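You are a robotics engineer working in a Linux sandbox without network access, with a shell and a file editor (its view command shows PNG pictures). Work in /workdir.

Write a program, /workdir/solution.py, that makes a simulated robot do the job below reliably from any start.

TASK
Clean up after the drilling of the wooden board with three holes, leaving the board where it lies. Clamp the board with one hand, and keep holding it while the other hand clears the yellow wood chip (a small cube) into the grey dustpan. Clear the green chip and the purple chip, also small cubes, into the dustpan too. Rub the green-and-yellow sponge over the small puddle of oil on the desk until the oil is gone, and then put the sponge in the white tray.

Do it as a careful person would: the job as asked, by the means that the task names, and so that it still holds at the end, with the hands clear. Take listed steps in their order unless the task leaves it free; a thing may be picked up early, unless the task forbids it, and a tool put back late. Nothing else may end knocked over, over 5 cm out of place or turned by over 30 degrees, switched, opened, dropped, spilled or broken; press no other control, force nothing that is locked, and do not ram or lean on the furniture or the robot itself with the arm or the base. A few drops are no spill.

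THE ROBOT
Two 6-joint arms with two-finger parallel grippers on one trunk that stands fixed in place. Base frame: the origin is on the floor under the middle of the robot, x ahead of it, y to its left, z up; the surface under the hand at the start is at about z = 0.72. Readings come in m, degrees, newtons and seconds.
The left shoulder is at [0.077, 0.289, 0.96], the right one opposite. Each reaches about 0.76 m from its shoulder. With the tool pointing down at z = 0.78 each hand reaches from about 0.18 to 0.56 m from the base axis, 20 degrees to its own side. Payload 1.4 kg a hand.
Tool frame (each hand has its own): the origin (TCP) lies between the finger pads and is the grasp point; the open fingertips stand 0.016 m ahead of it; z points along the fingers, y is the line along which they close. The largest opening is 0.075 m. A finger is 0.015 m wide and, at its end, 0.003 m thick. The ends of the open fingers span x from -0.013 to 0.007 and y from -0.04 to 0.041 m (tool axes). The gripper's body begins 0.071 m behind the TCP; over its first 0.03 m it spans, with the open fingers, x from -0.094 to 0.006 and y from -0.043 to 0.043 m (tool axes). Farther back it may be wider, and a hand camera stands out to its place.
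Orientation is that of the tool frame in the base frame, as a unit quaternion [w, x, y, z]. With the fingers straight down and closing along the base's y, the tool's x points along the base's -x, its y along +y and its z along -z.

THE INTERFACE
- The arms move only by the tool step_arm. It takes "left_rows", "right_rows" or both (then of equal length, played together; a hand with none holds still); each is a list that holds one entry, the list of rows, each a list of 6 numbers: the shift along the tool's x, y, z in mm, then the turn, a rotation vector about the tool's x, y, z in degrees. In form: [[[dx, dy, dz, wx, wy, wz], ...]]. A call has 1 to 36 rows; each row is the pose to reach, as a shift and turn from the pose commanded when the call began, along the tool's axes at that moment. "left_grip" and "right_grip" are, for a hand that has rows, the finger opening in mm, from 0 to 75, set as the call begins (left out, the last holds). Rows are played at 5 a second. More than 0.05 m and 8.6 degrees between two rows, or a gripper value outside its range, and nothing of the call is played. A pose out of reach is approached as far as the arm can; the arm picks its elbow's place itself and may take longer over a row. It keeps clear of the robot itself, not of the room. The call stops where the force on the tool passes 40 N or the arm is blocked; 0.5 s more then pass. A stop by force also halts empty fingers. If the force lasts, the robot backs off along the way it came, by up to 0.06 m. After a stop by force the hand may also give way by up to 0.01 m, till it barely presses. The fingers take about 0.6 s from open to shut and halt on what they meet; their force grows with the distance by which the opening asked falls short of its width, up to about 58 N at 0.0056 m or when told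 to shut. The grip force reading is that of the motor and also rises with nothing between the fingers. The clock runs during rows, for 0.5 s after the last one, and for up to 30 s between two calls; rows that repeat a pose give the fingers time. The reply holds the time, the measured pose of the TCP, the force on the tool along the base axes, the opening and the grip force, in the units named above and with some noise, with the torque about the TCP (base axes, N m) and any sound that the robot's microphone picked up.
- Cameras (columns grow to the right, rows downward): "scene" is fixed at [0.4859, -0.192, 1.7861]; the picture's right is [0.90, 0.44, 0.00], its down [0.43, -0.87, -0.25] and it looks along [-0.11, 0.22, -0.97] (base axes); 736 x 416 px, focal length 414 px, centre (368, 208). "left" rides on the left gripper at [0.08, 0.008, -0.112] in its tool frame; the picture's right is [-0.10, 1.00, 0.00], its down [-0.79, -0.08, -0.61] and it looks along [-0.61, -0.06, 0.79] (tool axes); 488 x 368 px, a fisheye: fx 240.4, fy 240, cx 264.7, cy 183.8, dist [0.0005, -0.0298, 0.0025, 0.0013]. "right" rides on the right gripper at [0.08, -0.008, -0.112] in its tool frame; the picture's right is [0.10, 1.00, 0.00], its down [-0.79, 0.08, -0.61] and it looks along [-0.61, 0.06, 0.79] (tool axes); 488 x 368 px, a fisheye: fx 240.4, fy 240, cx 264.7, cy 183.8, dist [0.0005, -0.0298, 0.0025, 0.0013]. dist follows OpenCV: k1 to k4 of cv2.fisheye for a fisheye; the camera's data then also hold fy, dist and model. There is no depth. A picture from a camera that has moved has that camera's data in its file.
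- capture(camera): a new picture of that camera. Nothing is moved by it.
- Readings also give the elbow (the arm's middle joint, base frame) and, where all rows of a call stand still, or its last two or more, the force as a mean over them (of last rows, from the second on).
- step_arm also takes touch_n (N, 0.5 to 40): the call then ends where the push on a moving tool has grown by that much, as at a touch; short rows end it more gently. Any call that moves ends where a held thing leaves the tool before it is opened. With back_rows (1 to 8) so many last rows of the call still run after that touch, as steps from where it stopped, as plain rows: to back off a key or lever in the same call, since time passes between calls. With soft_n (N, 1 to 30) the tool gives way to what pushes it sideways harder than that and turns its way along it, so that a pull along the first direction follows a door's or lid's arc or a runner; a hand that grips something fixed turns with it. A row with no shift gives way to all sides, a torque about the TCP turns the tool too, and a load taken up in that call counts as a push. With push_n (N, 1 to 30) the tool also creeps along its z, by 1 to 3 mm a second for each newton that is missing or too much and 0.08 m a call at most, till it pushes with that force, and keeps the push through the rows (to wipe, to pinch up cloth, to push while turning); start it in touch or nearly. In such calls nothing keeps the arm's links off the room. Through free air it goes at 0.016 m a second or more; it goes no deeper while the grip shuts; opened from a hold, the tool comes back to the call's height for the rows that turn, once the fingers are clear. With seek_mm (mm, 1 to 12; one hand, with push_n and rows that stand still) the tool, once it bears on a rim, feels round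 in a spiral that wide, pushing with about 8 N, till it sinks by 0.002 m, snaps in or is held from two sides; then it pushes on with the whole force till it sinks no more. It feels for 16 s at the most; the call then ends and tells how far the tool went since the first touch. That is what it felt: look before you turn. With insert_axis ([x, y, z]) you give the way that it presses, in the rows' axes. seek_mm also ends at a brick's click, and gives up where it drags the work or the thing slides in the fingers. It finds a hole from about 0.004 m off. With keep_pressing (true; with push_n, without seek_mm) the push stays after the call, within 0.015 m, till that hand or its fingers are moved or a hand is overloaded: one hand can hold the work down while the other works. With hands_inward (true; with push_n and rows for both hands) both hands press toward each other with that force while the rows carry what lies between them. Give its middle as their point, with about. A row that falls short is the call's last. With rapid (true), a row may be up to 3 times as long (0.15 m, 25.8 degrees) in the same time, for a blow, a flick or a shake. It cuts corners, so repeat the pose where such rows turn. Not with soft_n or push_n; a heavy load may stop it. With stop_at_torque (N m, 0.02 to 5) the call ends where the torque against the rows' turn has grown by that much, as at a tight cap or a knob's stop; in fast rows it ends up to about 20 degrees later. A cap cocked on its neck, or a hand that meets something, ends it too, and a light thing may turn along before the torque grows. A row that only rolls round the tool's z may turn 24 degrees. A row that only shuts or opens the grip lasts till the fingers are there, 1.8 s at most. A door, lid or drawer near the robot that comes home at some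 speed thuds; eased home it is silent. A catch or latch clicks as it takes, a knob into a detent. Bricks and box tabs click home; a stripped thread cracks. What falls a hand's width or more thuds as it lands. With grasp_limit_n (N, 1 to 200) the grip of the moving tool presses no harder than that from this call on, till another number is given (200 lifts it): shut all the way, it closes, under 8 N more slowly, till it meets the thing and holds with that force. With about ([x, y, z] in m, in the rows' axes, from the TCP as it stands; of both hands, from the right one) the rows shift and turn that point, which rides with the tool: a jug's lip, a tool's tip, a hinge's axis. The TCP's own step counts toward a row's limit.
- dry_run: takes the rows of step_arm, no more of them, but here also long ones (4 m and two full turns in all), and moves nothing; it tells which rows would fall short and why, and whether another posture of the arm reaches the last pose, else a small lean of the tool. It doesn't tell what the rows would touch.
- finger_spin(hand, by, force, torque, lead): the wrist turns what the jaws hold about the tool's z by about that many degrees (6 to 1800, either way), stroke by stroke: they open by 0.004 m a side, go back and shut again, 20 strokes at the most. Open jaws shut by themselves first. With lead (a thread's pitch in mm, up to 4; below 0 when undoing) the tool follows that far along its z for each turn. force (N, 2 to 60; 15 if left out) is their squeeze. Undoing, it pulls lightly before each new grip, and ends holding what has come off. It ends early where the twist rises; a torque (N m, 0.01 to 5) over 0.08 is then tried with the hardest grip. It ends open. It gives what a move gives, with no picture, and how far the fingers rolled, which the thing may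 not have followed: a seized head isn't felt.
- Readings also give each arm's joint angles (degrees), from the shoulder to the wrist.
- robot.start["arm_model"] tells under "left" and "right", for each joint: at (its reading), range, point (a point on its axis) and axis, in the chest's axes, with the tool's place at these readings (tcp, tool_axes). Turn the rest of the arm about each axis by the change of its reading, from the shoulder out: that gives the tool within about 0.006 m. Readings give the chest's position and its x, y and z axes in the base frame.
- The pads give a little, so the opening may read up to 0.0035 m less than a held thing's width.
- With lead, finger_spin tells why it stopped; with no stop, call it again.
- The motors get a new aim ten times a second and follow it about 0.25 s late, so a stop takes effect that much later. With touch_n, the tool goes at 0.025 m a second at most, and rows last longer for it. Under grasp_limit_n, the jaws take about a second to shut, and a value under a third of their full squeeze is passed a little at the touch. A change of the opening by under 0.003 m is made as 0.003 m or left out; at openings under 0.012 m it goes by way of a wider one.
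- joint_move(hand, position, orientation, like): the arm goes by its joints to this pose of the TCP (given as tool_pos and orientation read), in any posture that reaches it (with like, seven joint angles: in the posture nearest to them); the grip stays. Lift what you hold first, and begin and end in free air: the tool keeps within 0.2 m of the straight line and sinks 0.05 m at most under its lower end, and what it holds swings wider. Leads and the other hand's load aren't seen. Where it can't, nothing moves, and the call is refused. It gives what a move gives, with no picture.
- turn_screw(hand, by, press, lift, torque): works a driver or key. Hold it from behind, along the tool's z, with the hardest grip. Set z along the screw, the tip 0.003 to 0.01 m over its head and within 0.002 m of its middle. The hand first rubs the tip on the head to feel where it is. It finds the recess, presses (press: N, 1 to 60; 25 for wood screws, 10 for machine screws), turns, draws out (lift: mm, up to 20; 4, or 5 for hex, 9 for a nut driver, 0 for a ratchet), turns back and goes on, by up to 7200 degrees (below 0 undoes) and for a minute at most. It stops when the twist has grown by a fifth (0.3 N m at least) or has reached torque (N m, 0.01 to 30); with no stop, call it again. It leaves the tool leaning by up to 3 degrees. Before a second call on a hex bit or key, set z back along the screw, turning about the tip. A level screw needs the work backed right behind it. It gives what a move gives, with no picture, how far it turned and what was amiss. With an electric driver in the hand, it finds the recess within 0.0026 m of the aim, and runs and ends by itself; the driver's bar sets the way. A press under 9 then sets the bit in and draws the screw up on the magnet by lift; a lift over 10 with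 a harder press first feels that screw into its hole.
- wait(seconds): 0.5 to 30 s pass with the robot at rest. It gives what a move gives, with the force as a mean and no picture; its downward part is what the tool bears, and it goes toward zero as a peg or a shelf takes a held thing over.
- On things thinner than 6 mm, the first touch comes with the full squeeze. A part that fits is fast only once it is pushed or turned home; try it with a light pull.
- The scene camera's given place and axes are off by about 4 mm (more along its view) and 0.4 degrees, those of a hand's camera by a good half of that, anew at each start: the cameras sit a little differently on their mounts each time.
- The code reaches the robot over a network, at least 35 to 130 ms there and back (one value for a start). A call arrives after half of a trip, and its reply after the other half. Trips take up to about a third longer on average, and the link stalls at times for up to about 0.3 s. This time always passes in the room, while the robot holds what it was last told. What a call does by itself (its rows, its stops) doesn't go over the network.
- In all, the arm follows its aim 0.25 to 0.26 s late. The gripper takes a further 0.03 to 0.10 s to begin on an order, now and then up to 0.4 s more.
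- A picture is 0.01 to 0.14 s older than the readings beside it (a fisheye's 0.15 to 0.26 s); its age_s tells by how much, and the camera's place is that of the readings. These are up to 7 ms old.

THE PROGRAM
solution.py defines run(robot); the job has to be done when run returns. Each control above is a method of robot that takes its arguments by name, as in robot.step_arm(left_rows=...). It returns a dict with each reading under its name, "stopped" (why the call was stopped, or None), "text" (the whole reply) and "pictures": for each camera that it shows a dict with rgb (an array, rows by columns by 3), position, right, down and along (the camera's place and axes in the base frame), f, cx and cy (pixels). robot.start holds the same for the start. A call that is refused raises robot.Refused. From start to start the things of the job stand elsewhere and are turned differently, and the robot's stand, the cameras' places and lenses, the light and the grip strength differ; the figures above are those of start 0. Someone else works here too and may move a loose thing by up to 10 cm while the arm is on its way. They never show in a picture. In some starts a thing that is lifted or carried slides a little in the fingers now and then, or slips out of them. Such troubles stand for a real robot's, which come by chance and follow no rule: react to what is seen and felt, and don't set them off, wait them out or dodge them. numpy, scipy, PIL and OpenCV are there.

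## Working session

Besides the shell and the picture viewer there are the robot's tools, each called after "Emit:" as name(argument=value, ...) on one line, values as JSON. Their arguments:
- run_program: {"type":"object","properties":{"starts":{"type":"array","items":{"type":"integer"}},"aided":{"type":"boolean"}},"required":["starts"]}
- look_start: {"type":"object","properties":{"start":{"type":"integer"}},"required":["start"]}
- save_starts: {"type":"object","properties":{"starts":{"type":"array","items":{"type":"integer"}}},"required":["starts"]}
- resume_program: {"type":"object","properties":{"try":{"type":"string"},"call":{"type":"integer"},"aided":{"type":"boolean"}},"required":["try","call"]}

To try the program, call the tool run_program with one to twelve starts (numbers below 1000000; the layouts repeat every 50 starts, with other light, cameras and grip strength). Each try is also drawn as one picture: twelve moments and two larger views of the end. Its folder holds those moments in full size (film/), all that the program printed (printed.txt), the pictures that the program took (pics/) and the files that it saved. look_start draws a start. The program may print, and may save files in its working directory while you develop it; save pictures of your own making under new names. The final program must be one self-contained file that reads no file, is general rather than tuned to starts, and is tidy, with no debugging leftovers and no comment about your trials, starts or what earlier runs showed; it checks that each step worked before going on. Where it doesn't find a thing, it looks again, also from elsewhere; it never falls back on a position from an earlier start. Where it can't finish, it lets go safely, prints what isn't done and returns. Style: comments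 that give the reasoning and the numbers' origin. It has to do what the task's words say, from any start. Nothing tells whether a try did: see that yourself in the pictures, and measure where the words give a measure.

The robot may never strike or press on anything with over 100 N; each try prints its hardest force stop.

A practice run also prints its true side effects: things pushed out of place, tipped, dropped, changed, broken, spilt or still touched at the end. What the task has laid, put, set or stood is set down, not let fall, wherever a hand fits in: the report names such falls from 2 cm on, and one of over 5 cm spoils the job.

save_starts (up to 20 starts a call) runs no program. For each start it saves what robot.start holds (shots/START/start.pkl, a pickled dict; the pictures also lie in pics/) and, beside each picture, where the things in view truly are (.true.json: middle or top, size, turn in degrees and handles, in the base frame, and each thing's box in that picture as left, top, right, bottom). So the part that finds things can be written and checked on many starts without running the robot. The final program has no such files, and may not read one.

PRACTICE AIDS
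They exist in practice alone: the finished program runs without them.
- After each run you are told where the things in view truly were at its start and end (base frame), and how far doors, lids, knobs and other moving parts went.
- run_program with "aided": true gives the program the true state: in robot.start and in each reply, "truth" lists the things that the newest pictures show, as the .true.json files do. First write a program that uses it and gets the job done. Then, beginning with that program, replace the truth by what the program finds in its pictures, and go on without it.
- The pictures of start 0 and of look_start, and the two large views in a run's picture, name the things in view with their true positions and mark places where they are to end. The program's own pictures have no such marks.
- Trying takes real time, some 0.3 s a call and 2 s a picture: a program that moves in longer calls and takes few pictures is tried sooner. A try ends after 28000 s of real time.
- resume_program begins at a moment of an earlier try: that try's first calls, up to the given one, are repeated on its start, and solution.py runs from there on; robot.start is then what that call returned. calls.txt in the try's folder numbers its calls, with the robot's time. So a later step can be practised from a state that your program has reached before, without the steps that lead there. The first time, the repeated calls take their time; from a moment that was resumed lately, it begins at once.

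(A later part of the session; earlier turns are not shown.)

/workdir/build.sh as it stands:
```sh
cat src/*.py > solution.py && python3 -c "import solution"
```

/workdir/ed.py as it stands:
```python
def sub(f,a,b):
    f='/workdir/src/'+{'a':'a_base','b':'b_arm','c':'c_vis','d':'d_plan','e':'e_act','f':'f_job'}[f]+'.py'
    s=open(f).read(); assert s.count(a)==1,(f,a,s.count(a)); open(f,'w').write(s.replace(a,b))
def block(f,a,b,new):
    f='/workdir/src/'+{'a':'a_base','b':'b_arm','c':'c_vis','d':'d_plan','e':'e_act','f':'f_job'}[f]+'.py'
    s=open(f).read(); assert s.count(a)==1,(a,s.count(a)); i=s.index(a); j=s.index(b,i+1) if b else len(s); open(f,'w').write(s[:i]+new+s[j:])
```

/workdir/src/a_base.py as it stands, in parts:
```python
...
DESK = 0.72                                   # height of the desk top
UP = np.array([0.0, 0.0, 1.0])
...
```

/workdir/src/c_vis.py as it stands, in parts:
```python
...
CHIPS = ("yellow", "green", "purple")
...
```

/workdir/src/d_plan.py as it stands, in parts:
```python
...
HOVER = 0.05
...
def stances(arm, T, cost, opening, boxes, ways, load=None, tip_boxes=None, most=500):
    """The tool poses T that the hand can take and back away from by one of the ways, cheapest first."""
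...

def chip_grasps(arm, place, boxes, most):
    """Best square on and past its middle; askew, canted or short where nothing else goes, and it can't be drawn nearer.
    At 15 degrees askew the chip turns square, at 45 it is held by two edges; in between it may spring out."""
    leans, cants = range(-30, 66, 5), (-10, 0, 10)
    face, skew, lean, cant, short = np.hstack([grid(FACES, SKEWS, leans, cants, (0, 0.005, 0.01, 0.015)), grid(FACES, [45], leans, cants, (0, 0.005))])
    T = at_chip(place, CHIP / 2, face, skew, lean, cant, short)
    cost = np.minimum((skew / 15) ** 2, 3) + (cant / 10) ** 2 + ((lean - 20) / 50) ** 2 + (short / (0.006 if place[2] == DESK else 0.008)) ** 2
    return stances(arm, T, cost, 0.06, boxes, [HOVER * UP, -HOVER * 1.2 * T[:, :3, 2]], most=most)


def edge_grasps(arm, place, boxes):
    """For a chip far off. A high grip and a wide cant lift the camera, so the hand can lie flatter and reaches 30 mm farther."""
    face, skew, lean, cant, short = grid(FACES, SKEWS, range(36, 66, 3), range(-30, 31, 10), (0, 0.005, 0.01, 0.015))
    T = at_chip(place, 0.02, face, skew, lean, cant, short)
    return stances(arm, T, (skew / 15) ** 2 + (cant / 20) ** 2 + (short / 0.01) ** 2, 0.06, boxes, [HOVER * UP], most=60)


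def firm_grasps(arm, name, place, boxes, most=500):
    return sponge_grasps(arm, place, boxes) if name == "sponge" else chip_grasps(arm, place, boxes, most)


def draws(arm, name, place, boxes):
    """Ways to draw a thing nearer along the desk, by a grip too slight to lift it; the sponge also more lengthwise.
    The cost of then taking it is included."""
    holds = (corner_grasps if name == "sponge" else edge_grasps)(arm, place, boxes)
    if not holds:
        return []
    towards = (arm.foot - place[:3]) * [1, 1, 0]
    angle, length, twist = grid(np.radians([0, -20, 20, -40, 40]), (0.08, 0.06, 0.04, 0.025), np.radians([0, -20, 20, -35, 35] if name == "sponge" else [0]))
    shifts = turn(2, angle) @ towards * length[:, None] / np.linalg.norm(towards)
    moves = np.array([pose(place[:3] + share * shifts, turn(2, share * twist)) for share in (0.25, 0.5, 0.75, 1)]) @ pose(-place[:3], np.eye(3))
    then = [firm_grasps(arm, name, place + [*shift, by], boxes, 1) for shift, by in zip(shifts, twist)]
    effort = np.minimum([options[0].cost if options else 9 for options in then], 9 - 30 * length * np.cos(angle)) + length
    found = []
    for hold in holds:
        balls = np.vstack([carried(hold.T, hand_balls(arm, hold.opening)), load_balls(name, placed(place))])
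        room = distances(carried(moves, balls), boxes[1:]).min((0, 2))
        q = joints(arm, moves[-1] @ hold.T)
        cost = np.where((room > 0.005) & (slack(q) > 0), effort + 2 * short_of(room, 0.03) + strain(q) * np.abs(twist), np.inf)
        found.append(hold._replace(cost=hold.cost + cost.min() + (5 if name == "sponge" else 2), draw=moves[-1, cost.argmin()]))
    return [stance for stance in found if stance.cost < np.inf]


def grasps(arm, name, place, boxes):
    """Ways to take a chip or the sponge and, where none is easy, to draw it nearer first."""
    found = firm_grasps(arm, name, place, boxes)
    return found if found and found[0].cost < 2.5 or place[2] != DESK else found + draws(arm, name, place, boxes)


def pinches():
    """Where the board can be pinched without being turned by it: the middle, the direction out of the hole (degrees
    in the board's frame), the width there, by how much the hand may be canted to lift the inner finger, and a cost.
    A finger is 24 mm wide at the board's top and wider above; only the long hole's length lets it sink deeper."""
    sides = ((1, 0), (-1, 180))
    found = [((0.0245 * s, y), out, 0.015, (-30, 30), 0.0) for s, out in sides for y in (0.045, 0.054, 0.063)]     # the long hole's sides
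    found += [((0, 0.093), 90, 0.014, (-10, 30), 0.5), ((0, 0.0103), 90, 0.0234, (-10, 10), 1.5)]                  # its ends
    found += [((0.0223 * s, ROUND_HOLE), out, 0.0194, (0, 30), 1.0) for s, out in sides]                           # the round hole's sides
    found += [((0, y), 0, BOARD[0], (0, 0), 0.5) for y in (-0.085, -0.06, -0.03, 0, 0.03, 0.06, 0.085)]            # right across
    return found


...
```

```bash
cd /workdir && python - <<'E'
from ed import *
block('d','def grasps(','def pinches','''def grasps(arm, name, place, boxes):
    """Ways to take a chip or the sponge. Where none is easy, it may be drawn nearer first; on the board, a chip has to be lifted by its edge."""
    found = firm_grasps(arm, name, place, boxes)
    if found and found[0].cost < 2.5:
        return found
    if place[2] == DESK:
        return found + draws(arm, name, place, boxes)
    return found + [s._replace(cost=s.cost + 5) for s in edge_grasps(arm, place, boxes) if name in CHIPS]


''')
sub('d','range(36, 66, 3), range(-30, 31, 10)','range(36, 73, 3), range(-30, 31, 10)')
sub('d','''    return stances(arm, T, cost, 0.06, boxes, [HOVER * UP, -HOVER * 1.2 * T[:, :3, 2]], most=most)''','''    return stances(arm, T, cost, 0.06, boxes, up_or_back(T), most=most)''')
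sub('d','''(short / 0.01) ** 2, 0.06, boxes, [HOVER * UP], most=60)''','''(short / 0.01) ** 2, 0.06, boxes, up_or_back(T), most=100)''')
sub('d','def chip_grasps(','''def up_or_back(T):
    return [HOVER * UP, -HOVER * 1.2 * T[:, :3, 2]]


def chip_grasps(''')
E
sh build.sh; export OMP_NUM_THREADS=1 OPENBLAS_NUM_THREADS=1; (timeout 560 python mock.py $(seq 0 2 49) > m0.txt 2>&1 &) ; timeout 560 python mock.py $(seq 1 2 49) > m1.txt 2>&1; sleep 20; cat m0.txt m1.txt | sort -n | grep -E "DRAW|Setback|Not done|@|Error|line|reach|pur [4-9]" | sed -E 's/^(22 l:yel[^|]*)\|/\1;/; s/^([0-9]+) l:yel[^|;]*\|/\1/; s/route[^|]*\|//g; s/l:gre 0[^|]*\|//; s/r:spo 1[^|]*\|//; s/  +/ /g' | cut -c1-170; cat m0.txt m1.txt | wc -l
```

```text
2 l:pur 5.2 h-30 l45 s11 | r:pur 2.7 | @[ 0.3 -0.18] | l:pur 1.6 | ok ['purple'] 13s
3 l:pur 5.2 h-42 l50 s25 | r:pur 3.0 h+3 l40 s24 | @[0.39 0.12] | l:pur 0.8 | ok ['purple'] 10s
10 l:pur 5.3 h-75 l50 c10 s24 | r:pur 1.7 | ok 8s
11 l:pur 4.4 h-10 l40 s13 | r:pur 3.8 h+57 l35 s20 | @[ 0.42 -0.03] | l:pur 0.8 | ok ['purple'] 9s
12 l:pur 5.9 h-32 l50 s14 | r:pur 4.5 h+21 l40 s10 | @[ 0.42 -0.06] | l:pur 0.9 | ok ['purple'] 10s
13 l:pur 14.2 h-58 l59 c20 s3 | r:pur 8.0 h+32 l54 c-10 s10 | DRAW 80 0 h+32 l54 c-10 | l:pur 5.2 h-50 l50 s12 | r:pur 2.7 | @[ 0.45 -0.15] | l:pur 1.4 | r:spo 3.9 h+93 l
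16 l:pur 5.5 h+5 l41 c-20 s20 | r:pur 3.5 h+5 l40 s22 | @[ 0.57 -0.03] | l:pur 0.9 | ok ['purple'] 7s
19 l:gre 1.1 | l:pur 10.3 h-5 l50 c-10 s14 | r:pur 3.3 h+32 l40 s29 | @[0.45 0. ] | l:pur 1.3 | ok ['purple'] 10s
22 l:yel 12.1 h-32 l65 s11 gap54 [h+103 l32 c-20] ; l:pur 4.3 h+19 l50 s21 | r:pur inf | r:spo 5.1 h+32 l35 s35 | l:spo inf | DRAW 80 -20 h+32 l35 | ok 4s
24 l:pur 6.4 h-65 l50 c10 s8 | r:pur 9.6 h+41 l47 c-20 s10 | ok 7s
25 l:pur 5.6 h-10 l50 c-10 s11 | r:pur 3.4 h-2 l50 s25 | @[ 0.51 -0.06] | l:pur 1.0 | r:spo 5.1 h+33 l35 s45 | l:spo inf | DRAW 80 -20 h+33 l35 | ok ['purple'] 7s
27 l:pur 8.2 h-49 l56 c20 s10 | r:pur inf | DRAW 80 0 h-49 l56 c20 | l:pur 1.8 | ok 4s
28 l:yel 3.4 h-57 l50 s118 gap38 [h-30 l0 c50] | PRESS | l:pur 5.0 h-50 l50 s17 | r:pur 2.6 | ok 12s
29 l:pur 1.0 | r:spo 5.0 h-38 l35 s52 | l:spo inf | DRAW 40 -20 h-38 l35 | ok 7s
30 l:yel 3.4 h-43 l45 s42 gap37 [h-10 l0 c50] | PRESS | l:gre 1.2 | l:pur inf | r:pur 3.8 h+43 l50 s26 | @[0.42 0.09] | l:pur 1.2 | r:spo 5.1 h-40 l30 s39 | l:spo inf | D
32 l:pur 4.4 h-45 l35 s19 | r:pur 4.5 h+90 l39 c-10 s26 | ok 12s
36 l:pur 7.3 h-19 l45 c-10 s27 | r:pur 11.0 h+11 l40 c10 s16 | r:spo 2.1 | ok 8s
39 l:yel 3.3 h-42 l45 s91 gap37 [h-10 l0 c50] | PRESS | l:pur 8.0 h-19 l50 c-10 s6 | r:pur 7.5 h+71 l56 c-20 s18 | ok 11s
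43 l:gre 1.2 | l:pur 7.4 h-3 l54 c-10 s13 | r:pur inf | DRAW 80 0 h-3 l54 c-10 | l:pur 1.6 | ok 6s
44 l:yel 3.4 h-55 l40 s84 gap35 [h-10 l0 c50] | PRESS | l:pur 6.2 h-86 l38 c20 s31 | r:pur 15.9 h+78 l61 c-30 s12 | DRAW 60 0 h-86 l38 c20 | l:pur 0.9 | ok 9s
46 l:gre 2.2 | l:pur 5.8 h-51 l50 s20 | r:pur 1.4 | ok 7s
49 l:gre 1.0 | l:pur 7.1 h-2 l53 c-20 s19 | r:pur 4.1 h+21 l35 s17 | @[0.39 0.06] | l:pur 1.0 | ok ['purple'] 6s
50
```

```bash
cd /workdir && python - <<'E'
from ed import *
sub('d','(5 if name == "sponge" else 2)','(5 if name == "sponge" else 1)')
sub('d','(short / 0.01) ** 2, 0.06','(short / 0.012) ** 2, 0.06')
E
sh build.sh; export OMP_NUM_THREADS=1 OPENBLAS_NUM_THREADS=1; (timeout 560 python mock.py 2 3 10 11 12 13 16 19 22 24 > m0.txt 2>&1 &) ; timeout 560 python mock.py 25 27 28 32 36 39 43 44 46 49 > m1.txt 2>&1; sleep 20; cat m0.txt m1.txt | sort -n | sed -E 's/l:yel[^|;]*\|//g; s/route[^|]*\|//g; s/l:gre [^|]*\|//; s/r:spo.*//; s/  +/ /g' | cut -c1-150
```

```text
2 l:pur 5.2 h-30 l45 s11 | r:pur 2.7 | @[ 0.3 -0.18] | l:pur 1.6 | 
3 l:pur 4.3 h+3 l41 c-20 s18 | r:pur 3.0 h+3 l40 s24 | @[0.39 0.12] | l:pur 0.8 | 
10 l:pur 3.6 h-82 l51 c10 s15 | DRAW 60 0 h-82 l51 c10 | l:pur 1.0 | 
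11 l:pur 4.4 h-10 l40 s13 | r:pur 3.8 h+57 l35 s20 | @[ 0.42 -0.03] | l:pur 0.8 | 
12 l:pur 5.5 h-69 l47 c20 s16 | r:pur 3.3 h+13 l42 c10 s26 | DRAW 80 0 h-69 l47 c20 | l:pur 1.5 | 
13 l:pur 12.6 h-58 l59 c20 s3 | r:pur 6.3 h+32 l54 c-10 s10 | DRAW 80 0 h+32 l54 c-10 | l:pur 4.5 h-50 l48 c10 s21 | r:pur 2.7 | @[ 0.45 -0.15] | l:pu
16 l:pur 4.2 h+5 l41 c-20 s20 | r:pur 3.5 h+5 l40 s22 | @[ 0.57 -0.03] | l:pur 0.9 | 
19 l:pur 10.3 h-5 l50 c-10 s14 | r:pur 3.3 h+32 l40 s29 | @[0.45 0. ] | l:pur 1.3 | 
22 l:pur 4.3 h+19 l50 s21 | r:pur inf | 
24 l:pur 6.4 h-65 l50 c10 s8 | r:pur 7.9 h+41 l47 c-20 s10 | 
25 l:pur 4.0 h-2 l51 c-10 s13 | r:pur 3.4 h-2 l50 s25 | @[ 0.51 -0.06] | l:pur 1.0 | 
27 l:pur 6.7 h-49 l56 c20 s14 | r:pur inf | DRAW 80 0 h-49 l56 c20 | l:pur 1.8 | 
28 PRESS | l:pur 5.0 h-50 l50 s17 | r:pur 2.6 | 
32 l:pur 3.9 h-0 l38 c-20 s56 | DRAW 80 0 h-0 l38 c-20 | l:pur 0.8 | 
36 l:pur 7.3 h-19 l45 c-10 s27 | r:pur 11.0 h+11 l40 c10 s16 | 
39 PRESS | l:pur 8.0 h-19 l50 c-10 s6 | r:pur 6.2 h+71 l56 c-20 s18 | 
43 l:pur 5.7 h-3 l54 c-10 s13 | r:pur inf | DRAW 80 0 h-3 l54 c-10 | l:pur 1.6 | 
44 PRESS | l:pur 4.9 h-86 l38 c20 s31 | r:pur 14.2 h+78 l61 c-30 s12 | DRAW 60 0 h-86 l38 c20 | l:pur 0.9 | 
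46 l:pur 5.5 h-59 l44 c20 s27 | r:pur 1.4 | 
49 l:pur 5.7 h-2 l53 c-20 s23 | r:pur 4.1 h+21 l35 s17 | @[0.39 0.06] | l:pur 1.0 | 
```

Emit:
run_program(starts=[677,663,672,674,689,694,656,670,675,654])

```text
start 677: the program ran to its end; ended at 354 s after 184 calls; force stops 0; side effects: none; picture: runs/046_start677/film.png
truly, at the start (base frame, m): fitting board middle [0.613, -0.053, 0.733], turned -91.0 degrees; yellow block middle [0.543, -0.052, 0.761], turned -46.0 degrees; dustpan top [0.518, 0.274, 0.725], turned 7.0 degrees; green block middle [0.43, 0.057, 0.735], turned -43.0 degrees; purple block middle [0.741, 0.079, 0.735], turned -41.0 degrees; sponge middle [0.612, -0.142, 0.736]; tray top [0.45, -0.214, 0.724], turned 70.0 degrees; sorting tray middle [0.45, -0.214, 0.736], turned 70.0 degrees; dustpan middle [0.481, 0.27, 0.752], turned 7.0 degrees
truly, at the end (base frame, m): fitting board middle [0.611, -0.055, 0.733], turned -91.0 degrees; yellow block middle [0.518, 0.272, 0.739], turned 46.0 degrees; dustpan top [0.519, 0.274, 0.725], turned 7.0 degrees; green block middle [0.504, 0.347, 0.739], turned -44.0 degrees; purple block middle [0.528, 0.211, 0.739], turned -91.0 degrees; sponge middle [0.45, -0.211, 0.74]; tray top [0.45, -0.214, 0.724], turned 70.0 degrees; USB cable middle [0.361, 0.71, 0.722]; USB cable connector middle [0.366, 0.719, 0.723], turned 0.0 degrees; USB cable connector middle [0.307, 0.768, 0.723], turned 180.0 degrees; sorting tray middle [0.45, -0.214, 0.736], turned 70.0 degrees; dustpan middle [0.481, 0.27, 0.752], turned 7.0 degrees
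truly, parts that move: top black filing cabinet drawer slides from 0 (shut) to 415 (open) mm: 0 at the start, 0 to 0 on the way, 0 at the end
Setback: as the left hand sees the yellow, it can't get there this way
Setback: as the left hand sees the purple, it can't get there this way
The job is done.

start 663: the program ran to its end; ended at 338 s after 172 calls; force stops 0; side effects: none; picture: runs/046_start663/film.png
truly, at the start (base frame, m): fitting board middle [0.522, 0.0, 0.733], turned 114.0 degrees; yellow block middle [0.586, 0.029, 0.761], turned 159.0 degrees; dustpan top [0.445, 0.226, 0.725], turned 3.0 degrees; green block middle [0.316, -0.046, 0.735], turned 68.0 degrees; purple block middle [0.718, -0.019, 0.735], turned 40.0 degrees; sponge middle [0.582, -0.203, 0.736]; tray top [0.391, -0.331, 0.724], turned -159.0 degrees; sorting tray middle [0.391, -0.331, 0.736], turned -159.0 degrees; dustpan middle [0.407, 0.224, 0.752], turned 3.0 degrees
truly, at the end (base frame, m): fitting board middle [0.522, -0.001, 0.733], turned 114.0 degrees; yellow block middle [0.449, 0.227, 0.739], turned -148.0 degrees; dustpan top [0.445, 0.228, 0.725], turned 3.0 degrees; green block middle [0.442, 0.302, 0.739], turned -166.0 degrees; purple block middle [0.445, 0.151, 0.739], turned 62.0 degrees; sponge middle [0.396, -0.328, 0.74]; tray top [0.393, -0.331, 0.724], turned -159.0 degrees; USB cable middle [0.311, 0.61, 0.722]; USB cable connector middle [0.316, 0.62, 0.723], turned 0.0 degrees; sorting tray middle [0.393, -0.331, 0.736], turned -159.0 degrees; USB cable connector middle [0.257, 0.668, 0.723], turned 180.0 degrees; dustpan middle [0.407, 0.226, 0.752], turned 3.0 degrees; ream of paper middle [0.62, 0.52, 0.746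], turned 170.0 degrees
truly, parts that move: top black filing cabinet drawer slides from 0 (shut) to 415 (open) mm: 0 at the start, 0 to 0 on the way, 0 at the end
Setback: as the right hand sees the purple, it can't get there this way
The job is done.

start 672: the program ran to its end; ended at 295 s after 153 calls; force stops 0; side effects: none; picture: runs/046_start672/film.png
truly, at the start (base frame, m): fitting board middle [0.613, -0.123, 0.733], turned 103.0 degrees; yellow block middle [0.681, -0.108, 0.761], turned 148.0 degrees; dustpan top [0.596, 0.278, 0.725], turned -178.0 degrees; green block middle [0.452, -0.005, 0.735], turned -50.0 degrees; purple block middle [0.681, 0.11, 0.735], turned -56.0 degrees; sponge middle [0.668, -0.294, 0.736]; tray top [0.385, -0.29, 0.724], turned 54.0 degrees; sorting tray middle [0.385, -0.29, 0.736], turned 54.0 degrees; dustpan middle [0.634, 0.279, 0.752], turned -178.0 degrees
truly, at the end (base frame, m): fitting board middle [0.614, -0.122, 0.733], turned 103.0 degrees; yellow block middle [0.609, 0.273, 0.739], turned -150.0 degrees; dustpan top [0.596, 0.278, 0.725], turned -178.0 degrees; green block middle [0.584, 0.318, 0.739], turned -135.0 degrees; purple block middle [0.603, 0.216, 0.739], turned -150.0 degrees; sponge middle [0.39, -0.286, 0.74]; tray top [0.385, -0.29, 0.724], turned 54.0 degrees; USB cable middle [0.361, 0.66, 0.722]; sorting tray middle [0.385, -0.29, 0.736], turned 54.0 degrees; USB cable connector middle [0.366, 0.669, 0.723], turned 0.0 degrees; USB cable connector middle [0.307, 0.718, 0.723], turned 180.0 degrees
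truly, parts that move: pedestal top drawer slides from 0 (shut) to 400 (open) mm: 0 at the start, 0 to 0 on the way, 0 at the end; top black filing cabinet drawer slides from 0 (shut) to 415 (open) mm: 0 at the start, 0 to 0 on the way, 0 at the end
The job is done.

start 674: the program ran to its end; ended at 275 s after 146 calls; force stops 0; side effects: none; picture: runs/046_start674/film.png
truly, at the start (base frame, m): fitting board middle [0.561, -0.039, 0.733], turned -147.0 degrees; yellow block middle [0.523, 0.02, 0.761], turned -102.0 degrees; dustpan top [0.531, 0.263, 0.725], turned -1.0 degrees; green block middle [0.394, 0.01, 0.735], turned -162.0 degrees; purple block middle [0.676, 0.02, 0.735], turned 33.0 degrees; sponge middle [0.625, -0.292, 0.736]; tray top [0.447, -0.286, 0.724], turned 159.0 degrees; sorting tray middle [0.447, -0.286, 0.736], turned 159.0 degrees; dustpan middle [0.493, 0.264, 0.752], turned -1.0 degrees
truly, at the end (base frame, m): fitting board middle [0.561, -0.038, 0.733], turned -147.0 degrees; yellow block middle [0.531, 0.262, 0.739], turned -58.0 degrees; dustpan top [0.532, 0.264, 0.725], turned -1.0 degrees; green block middle [0.523, 0.203, 0.739], turned -120.0 degrees; purple block middle [0.532, 0.328, 0.739], turned 165.0 degrees; sponge middle [0.453, -0.281, 0.74]; tray top [0.447, -0.286, 0.724], turned 159.0 degrees; USB cable middle [0.311, 0.66, 0.722]; USB cable connector middle [0.316, 0.67, 0.723], turned 0.0 degrees; USB cable connector middle [0.257, 0.718, 0.723], turned 180.0 degrees; sorting tray middle [0.447, -0.286, 0.736], turned 159.0 degrees; dustpan middle [0.494, 0.265, 0.752], turned -1.0 degrees; ream of paper middle [0.62, 0.57, 0.746], turned 170.0 degrees
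truly, parts that move: top black filing cabinet drawer slides from 0 (shut) to 415 (open) mm: 0 at the start, 0 to 0 on the way, 0 at the end
The job is done.

start 689: the program ran to its end; ended at 301 s after 150 calls; force stops 0; side effects: none; picture: runs/046_start689/film.png
truly, at the start (base frame, m): fitting board middle [0.488, -0.038, 0.733], turned 3.0 degrees; yellow block middle [0.492, -0.108, 0.761], turned 48.0 degrees; dustpan top [0.491, 0.238, 0.725], turned -13.0 degrees; green block middle [0.387, 0.002, 0.735], turned -85.0 degrees; purple block middle [0.687, -0.008, 0.735], turned 176.0 degrees; sponge middle [0.525, -0.271, 0.736]; tray top [0.342, -0.312, 0.724], turned -167.0 degrees; sorting tray middle [0.342, -0.312, 0.736], turned -167.0 degrees; dustpan middle [0.454, 0.247, 0.752], turned -13.0 degrees
truly, at the end (base frame, m): fitting board middle [0.488, -0.038, 0.733], turned 3.0 degrees; yellow block middle [0.488, 0.238, 0.739], turned 58.0 degrees; dustpan top [0.489, 0.237, 0.725], turned -13.0 degrees; green block middle [0.475, 0.173, 0.739], turned -75.0 degrees; purple block middle [0.503, 0.306, 0.739], turned 105.0 degrees; sponge middle [0.346, -0.313, 0.74]; tray top [0.342, -0.312, 0.724], turned -167.0 degrees; sorting tray middle [0.342, -0.312, 0.736], turned -167.0 degrees; USB cable middle [0.311, 0.66, 0.722]; dustpan middle [0.453, 0.245, 0.752], turned -13.0 degrees; ream of paper middle [0.62, 0.57, 0.746], turned 170.0 degrees
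truly, parts that move: top black filing cabinet drawer slides from 0 (shut) to 415 (open) mm: 0 at the start, 0 to 0 on the way, 0 at the end
Setback: as the left hand sees the purple, it can't get there this way
The job is done.

start 694: the program ran to its end; ended at 269 s after 138 calls; force stops 0; side effects: none; picture: runs/046_start694/film.png
truly, at the start (base frame, m): fitting board middle [0.5, -0.021, 0.733], turned -10.0 degrees; yellow block middle [0.488, -0.09, 0.761], turned 35.0 degrees; dustpan top [0.479, 0.316, 0.725], turned 96.0 degrees; green block middle [0.299, 0.081, 0.735], turned 46.0 degrees; purple block middle [0.654, 0.122, 0.735], turned -4.0 degrees; sponge middle [0.516, -0.207, 0.736]; tray top [0.33, -0.172, 0.724], turned -23.0 degrees; sorting tray middle [0.33, -0.172, 0.736], turned -23.0 degrees; dustpan middle [0.483, 0.278, 0.752], turned 96.0 degrees
truly, at the end (base frame, m): fitting board middle [0.5, -0.021, 0.733], turned -10.0 degrees; yellow block middle [0.473, 0.318, 0.739], turned 89.0 degrees; dustpan top [0.48, 0.316, 0.725], turned 96.0 degrees; green block middle [0.544, 0.323, 0.739], turned -150.0 degrees; purple block middle [0.408, 0.31, 0.739], turned 30.0 degrees; sponge middle [0.333, -0.174, 0.74]; tray top [0.33, -0.172, 0.724], turned -23.0 degrees; USB cable middle [0.311, 0.71, 0.722]; dustpan middle [0.484, 0.278, 0.752], turned 96.0 degrees; USB cable connector middle [0.316, 0.72, 0.723], turned 0.0 degrees; USB cable connector middle [0.257, 0.768, 0.723], turned 180.0 degrees; sorting tray middle [0.33, -0.172, 0.736], turned -23.0 degrees; ream of paper middle [0.62, 0.62, 0.746], turned 170.0 degrees
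truly, parts that move: top black filing cabinet drawer slides from 0 (shut) to 415 (open) mm: 0 at the start, 0 to 0 on the way, 0 at the end
The job is done.

start 656: the program ran to its end; ended at 295 s after 144 calls; force stops 0; side effects: none; picture: runs/046_start656/film.png
truly, at the start (base frame, m): fitting board middle [0.484, -0.173, 0.733], turned -17.0 degrees; yellow block middle [0.463, -0.24, 0.761], turned 28.0 degrees; dustpan top [0.515, 0.22, 0.725], turned -175.0 degrees; green block middle [0.45, 0.034, 0.735], turned 125.0 degrees; purple block middle [0.556, 0.041, 0.735], turned 91.0 degrees; sponge middle [0.487, -0.327, 0.736]; tray top [0.332, -0.264, 0.724], turned 77.0 degrees; sorting tray middle [0.332, -0.264, 0.736], turned 77.0 degrees; dustpan middle [0.553, 0.224, 0.752], turned -175.0 degrees
truly, at the end (base frame, m): fitting board middle [0.487, -0.173, 0.733], turned -18.0 degrees; yellow block middle [0.521, 0.229, 0.739], turned 39.0 degrees; dustpan top [0.515, 0.22, 0.725], turned -175.0 degrees; green block middle [0.503, 0.184, 0.739], turned 89.0 degrees; purple block middle [0.515, 0.277, 0.739], turned -180.0 degrees; sponge middle [0.339, -0.269, 0.74]; tray top [0.332, -0.264, 0.724], turned 77.0 degrees; sorting tray middle [0.332, -0.264, 0.736], turned 77.0 degrees; USB cable middle [0.311, 0.66, 0.722]; dustpan middle [0.553, 0.223, 0.752], turned -175.0 degrees; ream of paper middle [0.62, 0.57, 0.746], turned 170.0 degrees
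truly, parts that move: top black filing cabinet drawer slides from 0 (shut) to 415 (open) mm: 0 at the start, 0 to 0 on the way, 0 at the end
Setback: as the left hand sees the yellow, it can't get there this way
The job is done.

start 670: the program ran to its end; ended at 612 s after 274 calls; force stops 2, the hardest at 40 N; side effects: none; picture: runs/046_start670/film.png
truly, at the start (base frame, m): fitting board middle [0.502, -0.045, 0.733], turned -55.0 degrees; yellow block middle [0.445, -0.085, 0.761], turned -10.0 degrees; dustpan top [0.448, 0.221, 0.725], turned -9.0 degrees; green block middle [0.22, -0.003, 0.735], turned 80.0 degrees; purple block middle [0.652, 0.013, 0.735], turned -176.0 degrees; sponge middle [0.437, -0.269, 0.736]; tray top [0.285, -0.275, 0.724], turned 130.0 degrees; dustpan middle [0.411, 0.227, 0.752], turned -9.0 degrees; sorting tray middle [0.285, -0.275, 0.736], turned 130.0 degrees
truly, at the end (base frame, m): fitting board middle [0.507, -0.044, 0.733], turned -54.0 degrees; yellow block middle [0.449, 0.222, 0.739], turned 149.0 degrees; dustpan top [0.45, 0.22, 0.725], turned -9.0 degrees; green block middle [0.455, 0.159, 0.739], turned 102.0 degrees; purple block middle [0.465, 0.271, 0.739], turned -106.0 degrees; sponge middle [0.281, -0.274, 0.74]; tray top [0.285, -0.275, 0.724], turned 130.0 degrees; sorting tray middle [0.285, -0.275, 0.736], turned 130.0 degrees; USB cable middle [0.261, 0.66, 0.722]; USB cable connector middle [0.266, 0.67, 0.723], turned 0.0 degrees; dustpan middle [0.413, 0.226, 0.752], turned -9.0 degrees; ream of paper middle [0.57, 0.57, 0.746], turned 170.0 degrees
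Setback: the yellow has been moved
Setback: the left hand doesn't see the yellow
Setback: as the left hand sees the yellow, it can't get there this way
Setback: the left arm was stopped: stopped in row 2 (left hand): the force on the tool passed its limit at 40 N (the readings are from after the stop); the commanded pose is now the measured one
Setback: the left arm was stopped: stopped in row 3 (left hand): the force on the tool passed its limit at 40 N (the readings are from after the stop); the commanded pose is now the measured one
The job is done.

start 675: the program ran to its end; ended at 717 s after 295 calls; force stops 0; side effects: none; picture: runs/046_start675/film.png
truly, at the start (base frame, m): fitting board middle [0.647, -0.16, 0.733], turned -84.0 degrees; yellow block middle [0.577, -0.168, 0.761], turned -39.0 degrees; dustpan top [0.589, 0.166, 0.725], turned -1.0 degrees; green block middle [0.4, -0.009, 0.735], turned -158.0 degrees; purple block middle [0.664, -0.04, 0.735], turned 88.0 degrees; sponge middle [0.653, -0.314, 0.736]; tray top [0.417, -0.279, 0.724], turned -80.0 degrees; sorting tray middle [0.417, -0.279, 0.736], turned -80.0 degrees; dustpan middle [0.551, 0.167, 0.752], turned -1.0 degrees
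truly, at the end (base frame, m): fitting board middle [0.658, -0.147, 0.733], turned -88.0 degrees; yellow block middle [0.606, -0.218, 0.735], turned 3.0 degrees; dustpan top [0.589, 0.166, 0.725], turned -1.0 degrees; green block middle [0.595, 0.164, 0.739], turned -120.0 degrees; purple block middle [0.588, 0.239, 0.739], turned -150.0 degrees; sponge middle [0.419, -0.279, 0.74]; tray top [0.417, -0.279, 0.724], turned -80.0 degrees; USB cable middle [0.361, 0.61, 0.722]; USB cable connector middle [0.366, 0.619, 0.723], turned 0.0 degrees; USB cable connector middle [0.307, 0.668, 0.723], turned 180.0 degrees; sorting tray middle [0.417, -0.279, 0.736], turned -80.0 degrees
truly, parts that move: pedestal top drawer slides from 0 (shut) to 400 (open) mm: 0 at the start, 0 to 0 on the way, 0 at the end
Setback: as the left hand sees the yellow, it can't get there this way
Setback: the yellow has been moved
Setback: the left hand doesn't see the yellow
Setback: the left hand doesn't get to the purple
Setback: the left hand doesn't see the yellow
Not done: the yellow chip isn't in the dustpan.

start 654: the program ran to its end; ended at 288 s after 146 calls; force stops 0; side effects: none; picture: runs/046_start654/film.png
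truly, at the start (base frame, m): fitting board middle [0.481, 0.057, 0.733], turned -81.0 degrees; yellow block middle [0.412, 0.046, 0.761], turned -36.0 degrees; dustpan top [0.548, 0.325, 0.725], turned 179.0 degrees; green block middle [0.269, 0.084, 0.735], turned -35.0 degrees; purple block middle [0.647, 0.106, 0.735], turned -110.0 degrees; sponge middle [0.542, -0.134, 0.736]; tray top [0.283, -0.216, 0.724], turned 84.0 degrees; sorting tray middle [0.283, -0.216, 0.736], turned 84.0 degrees; dustpan middle [0.586, 0.324, 0.752], turned 179.0 degrees; eraser middle [0.7, 0.0, 0.726], turned -180.0 degrees
truly, at the end (base frame, m): fitting board middle [0.482, 0.055, 0.733], turned -81.0 degrees; yellow block middle [0.549, 0.303, 0.739], turned 75.0 degrees; dustpan top [0.548, 0.326, 0.725], turned 179.0 degrees; green block middle [0.55, 0.373, 0.739], turned 119.0 degrees; purple block middle [0.512, 0.258, 0.739], turned -15.0 degrees; sponge middle [0.287, -0.21, 0.74]; tray top [0.283, -0.216, 0.724], turned 84.0 degrees; USB cable middle [0.26, 0.71, 0.722]; sorting tray middle [0.283, -0.216, 0.736], turned 84.0 degrees; dustpan middle [0.586, 0.326, 0.752], turned 179.0 degrees; ream of paper middle [0.57, 0.62, 0.746], turned 170.0 degrees
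truly, parts that move: top black filing cabinet drawer slides from 0 (shut) to 415 (open) mm: 0 at the start, 0 to 0 on the way, 0 at the end; pedestal top drawer slides from 0 (shut) to 400 (open) mm: 0 at the start, 0 to 0 on the way, 0 at the end
Setback: the left hand doesn't see the yellow
The job is done.
```

```bash
cd /workdir && for s in 670 675; do echo "== $s"; grep -v "^  \[\|^sight board\|TEXT" runs/046_start$s/log.txt | sed -E 's/^survey.*(yel\([^)]*\)).*/survey \1/' | cut -c1-150 | awk '/green/{exit} {print}' | uniq | head -36; done
```

```text
== 670
survey yel(0.431 -0.085 0.746 82)
plan left yellow 6.5 2.6s pick 2.0 [ 0.421 -0.08   0.765] h-23 l55 c0 partner 1.1 [ 0.549 -0.036  0.751] h+35 l26 c20 gap 29
arrived board error [-9. -2. -1.]
plan left yellow 4.6 0.1s pick 1.3 [ 0.42  -0.082  0.765] h-16 l55 c0 partner 0.0 [ 0.553 -0.04   0.754] h+32 l27 c23 gap 27
sight yellow [ 39.9 -45.7   0. ] 42.9 dz -17.9 tilt [0.5 3.1] share 0.39
## Setback: the yellow has been moved
RECOVER 1
survey yel(0.471 -0.130 0.746 35)
plan left yellow inf 5.0s None None
plan left yellow 10.1 6.6s pick 1.6 [ 0.468 -0.122  0.769] h-70 l35 c0 partner 6.9 [ 0.389 -0.072  0.764] h+90 l0 c-50 gap 34
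arrived board error [-12.  -0.   6.]
plan left yellow 3.5 0.1s pick 1.3 [ 0.469 -0.124  0.765] h-70 l35 c0 partner 0.0 [ 0.386 -0.068  0.758] h+85 l5 c-49 gap 35
sight yellow [-26.7  22.5   0. ] -20.4 dz -8.6 tilt [-0.2  1.7] share 1.00
RECOVER 2
survey yel(0.437 -0.092 0.746 -1)
plan left yellow 13.0 5.3s pick 1.0 [ 0.436 -0.081  0.767] h-83 l45 c0 partner 8.7 [ 0.535 -0.047  0.75 ] h+35 l28 c30 gap 15
plan left yellow 10.4 7.0s pick 2.2 [ 0.425 -0.093  0.764] h+7 l60 c0 partner 6.1 [ 0.503 -0.059  0.768] h+80 l35 c0 gap 28
arrived board error [-10.  -4.  -1.]
plan left yellow 5.1 0.3s pick 1.2 [ 0.436 -0.084  0.763] h-83 l55 c0 partner 0.0 [ 0.539 -0.049  0.752] h+31 l28 c33 gap 21
sight yellow NONE None
## Setback: the left hand doesn't see the yellow
RECOVER 3
survey boa(0.488 -0.045 0.720 305) pan(0.437 0.221 0.720 351) tra(0.271 -0.274 0.720 130) spo(0.423 -0.269 0.720 104) gre(0.206 -0.002 0.720 81) pur(0
survey boa(0.488 -0.045 0.720 305) pan(0.437 0.221 0.720 351) tra(0.271 -0.274 0.720 130) spo(0.423 -0.269 0.720 104) gre(0.206 -0.002 0.720 80) pur(0
plan left yellow inf 3.2s None None
plan left yellow 17.0 2.4s pick 6.3 [ 0.51  -0.195  0.753] h-85 l47 c20 partner 6.9 [ 0.392 -0.087  0.764] h-70 l0 c50 gap 32
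plan right yellow inf 4.7s None None
plan right yellow inf 5.6s None None
arrived board error [-24.  -1.   6.]
plan left yellow 13.9 0.6s pick 8.5 [ 0.51  -0.195  0.752] h-77 l48 c10 partner 0.0 [ 0.392 -0.085  0.761] h-75 l-7 c50 gap 41
sight yellow [-28.8  -2.7   0. ] -1.7 dz -14.0 tilt [0.5 1. ] share 0.96
## Setback: as the left hand sees the yellow, it can't get there this way
RECOVER 4
survey yel(0.472 -0.180 0.720 13)
plan left yellow inf 12.1s None None
plan left yellow 16.1 7.8s pick 3.3 [ 0.471 -0.167  0.746] h-85 l40 c0 partner 6.9 [ 0.389 -0.072  0.764] h+90 l0 c-50 gap 30
== 675
survey yel(0.578 -0.165 0.746 50)
plan left yellow 8.6 0.4s pick 1.2 [ 0.57  -0.158  0.765] h-40 l55 c0 partner 4.3 [ 0.628 -0.186  0.75 ] h+6 l28 c30 gap 30
arrived board error [-11.  -1.  11.]
plan left yellow 4.7 0.1s pick 1.5 [ 0.571 -0.157  0.765] h-48 l55 c0 partner 0.0 [ 0.631 -0.186  0.756] h+7 l30 c31 gap 30
sight yellow [  6.2 -18.9   0. ] 10.4 dz 8.5 tilt [-1.8 -0.5] share 0.70
sight yellow [13.1 -4.9  0. ] 5.9 dz -8.2 tilt [-1.  1.] share 0.69
## Setback: as the left hand sees the yellow, it can't get there this way
RECOVER 1
survey yel(0.581 -0.173 0.746 56)
plan left yellow 15.6 0.4s pick 9.0 [ 0.564 -0.161  0.773] h-26 l64 c-20 partner 0.0 [ 0.628 -0.186  0.75 ] h+6 l28 c30 gap 30
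plan left yellow 15.6 1.0s pick 9.0 [ 0.564 -0.161  0.773] h-26 l64 c-20 partner 0.0 [ 0.628 -0.186  0.75 ] h+6 l28 c30 gap 30
plan left yellow 15.6 0.2s pick 9.0 [ 0.564 -0.161  0.773] h-26 l64 c-20 partner 0.0 [ 0.631 -0.186  0.755] h+7 l29 c31 gap 30
sight yellow [8.  2.9 0. ] -18.8 dz 12.4 tilt [-2.8 -0.9] share 0.77
## Setback: the yellow has been moved
RECOVER 2
survey yel(0.580 -0.176 0.746 56)
plan left yellow inf 0.3s None None
plan left yellow 20.6 0.9s pick 7.5 [ 0.565 -0.162  0.769] h-42 l60 c0 partner 9.6 [ 0.655 -0.187  0.764] h+37 l63 c40 gap 55
plan right yellow inf 0.1s None None
plan right yellow inf 2.6s None None
arrived board error [-17. -12.  12.]
plan left yellow 11.9 0.1s pick 7.3 [ 0.564 -0.163  0.769] h-34 l60 c-10 partner 0.0 [ 0.649 -0.19   0.757] h+31 l59 c42 gap 41
sight yellow NONE 0.7152354010513851
## Setback: the left hand doesn't see the yellow
RECOVER 3
survey yel(0.587 -0.157 0.746 11)
plan left yellow 12.7 0.3s pick 7.9 [ 0.577 -0.139  0.769] h-64 l60 c10 partner 0.0 [ 0.655 -0.187  0.764] h+37 l63 c40 gap 54
plan left yellow 12.7 1.0s pick 7.9 [ 0.577 -0.139  0.769] h-64 l60 c10 partner 0.0 [ 0.655 -0.187  0.764] h+37 l63 c40 gap 54
plan left yellow 12.7 0.2s pick 7.9 [ 0.577 -0.139  0.769] h-64 l60 c10 partner 0.0 [ 0.649 -0.19   0.757] h+31 l59 c42 gap 54
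sight yellow NONE 0.5
RECOVER 4
survey yel(0.586 -0.156 0.746 21)
plan left yellow 10.7 0.3s pick 6.8 [ 0.574 -0.14   0.769] h-54 l60 c0 partner 0.0 [ 0.655 -0.187  0.764] h+37 l63 c40 gap 60
plan left yellow 10.7 0.9s pick 6.8 [ 0.574 -0.14   0.769] h-54 l60 c0 partner 0.0 [ 0.655 -0.187  0.764] h+37 l63 c40 gap 60
plan right yellow inf 0.1s None None
plan right yellow inf 2.6s None None
```

```bash
cd /workdir && ls && wc -l src/*.py && grep -H ^oil runs/046*/log.txt | head -30
```

```text
build.sh
chk.py
dev.py
devsrc
e1.py
ed.py
errs.pkl
exp1.py
exp2.py
exp3.py
exp4.py
exp5.py
exp6.py
exp7.py
exp8.py
hyp.npy
kin0.py
log.txt
m0.txt
m1.txt
mock.py
mont.py
oilcheck.py
oilset.pkl
oiltruth.pkl
oilviews.py
old
pics
runs
shots
solution.py
src
start0
t1.py
t10.py
t11.py
t12.py
t13.py
t14.py
t15.py
t16.py
t17.py
t18.py
t19.py
t2.py
t20.py
t21.py
t22.py
t23.py
t24.py
t25.py
t26.py
t27.py
t28.py
t29.py
t3.py
t30.py
t31.py
t32.py
t33.py
t34.py
t35.py
t36.py
t37.py
t38.py
t39.py
t4.py
t40.py
t41.py
t42.py
t43.py
t44.py
t45.py
t46.py
t47.py
t48.py
t49.py
t5.py
t50.py
t51.py
t52.py
t53.py
t54.py
t55.py
t56.py
t57.py
t6.py
t60.py
t61.py
t62.py
t63.py
t64.py
t65.py
t66.py
t67.py
t68.py
t69.py
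t7.py
t70.py
t71.py
t72.py
t73.py
t74.py
t75.py
t76.py
t77.py
t78.py
t79.py
t8.py
t80.py
t81.py
t82.py
t83.py
t84.py
t85.py
t9.py
tab.py
v
   77 src/a_base.py
  110 src/b_arm.py
  417 src/c_vis.py
  403 src/d_plan.py
  149 src/e_act.py
  544 src/f_job.py
  117 src/z_dev.py
 1817 total
runs/046_start654/log.txt:oil 0 open 1.00 0
runs/046_start654/log.txt:oil 0 open 1.00 0
runs/046_start656/log.txt:oil 0 open 1.00 0
runs/046_start656/log.txt:oil 0 open 1.00 0
runs/046_start663/log.txt:oil 0 open 1.00 0
runs/046_start663/log.txt:oil 0 open 1.00 0
runs/046_start670/log.txt:oil 0 open 1.00 0
runs/046_start670/log.txt:oil 0 open 1.00 0
runs/046_start672/log.txt:oil 0 open 1.00 0
runs/046_start672/log.txt:oil 0 open 1.00 0
runs/046_start674/log.txt:oil 0 open 1.00 0
runs/046_start674/log.txt:oil 0 open 1.00 0
runs/046_start675/log.txt:oil 0 open 1.00 0
runs/046_start675/log.txt:oil 0 open 1.00 0
runs/046_start677/log.txt:oil 0 open 1.00 0
runs/046_start677/log.txt:oil 0 open 1.00 0
runs/046_start689/log.txt:oil 0 open 1.00 0
runs/046_start689/log.txt:oil 0 open 1.00 0
runs/046_start694/log.txt:oil 0 open 1.00 0
runs/046_start694/log.txt:oil 0 open 1.00 0
```

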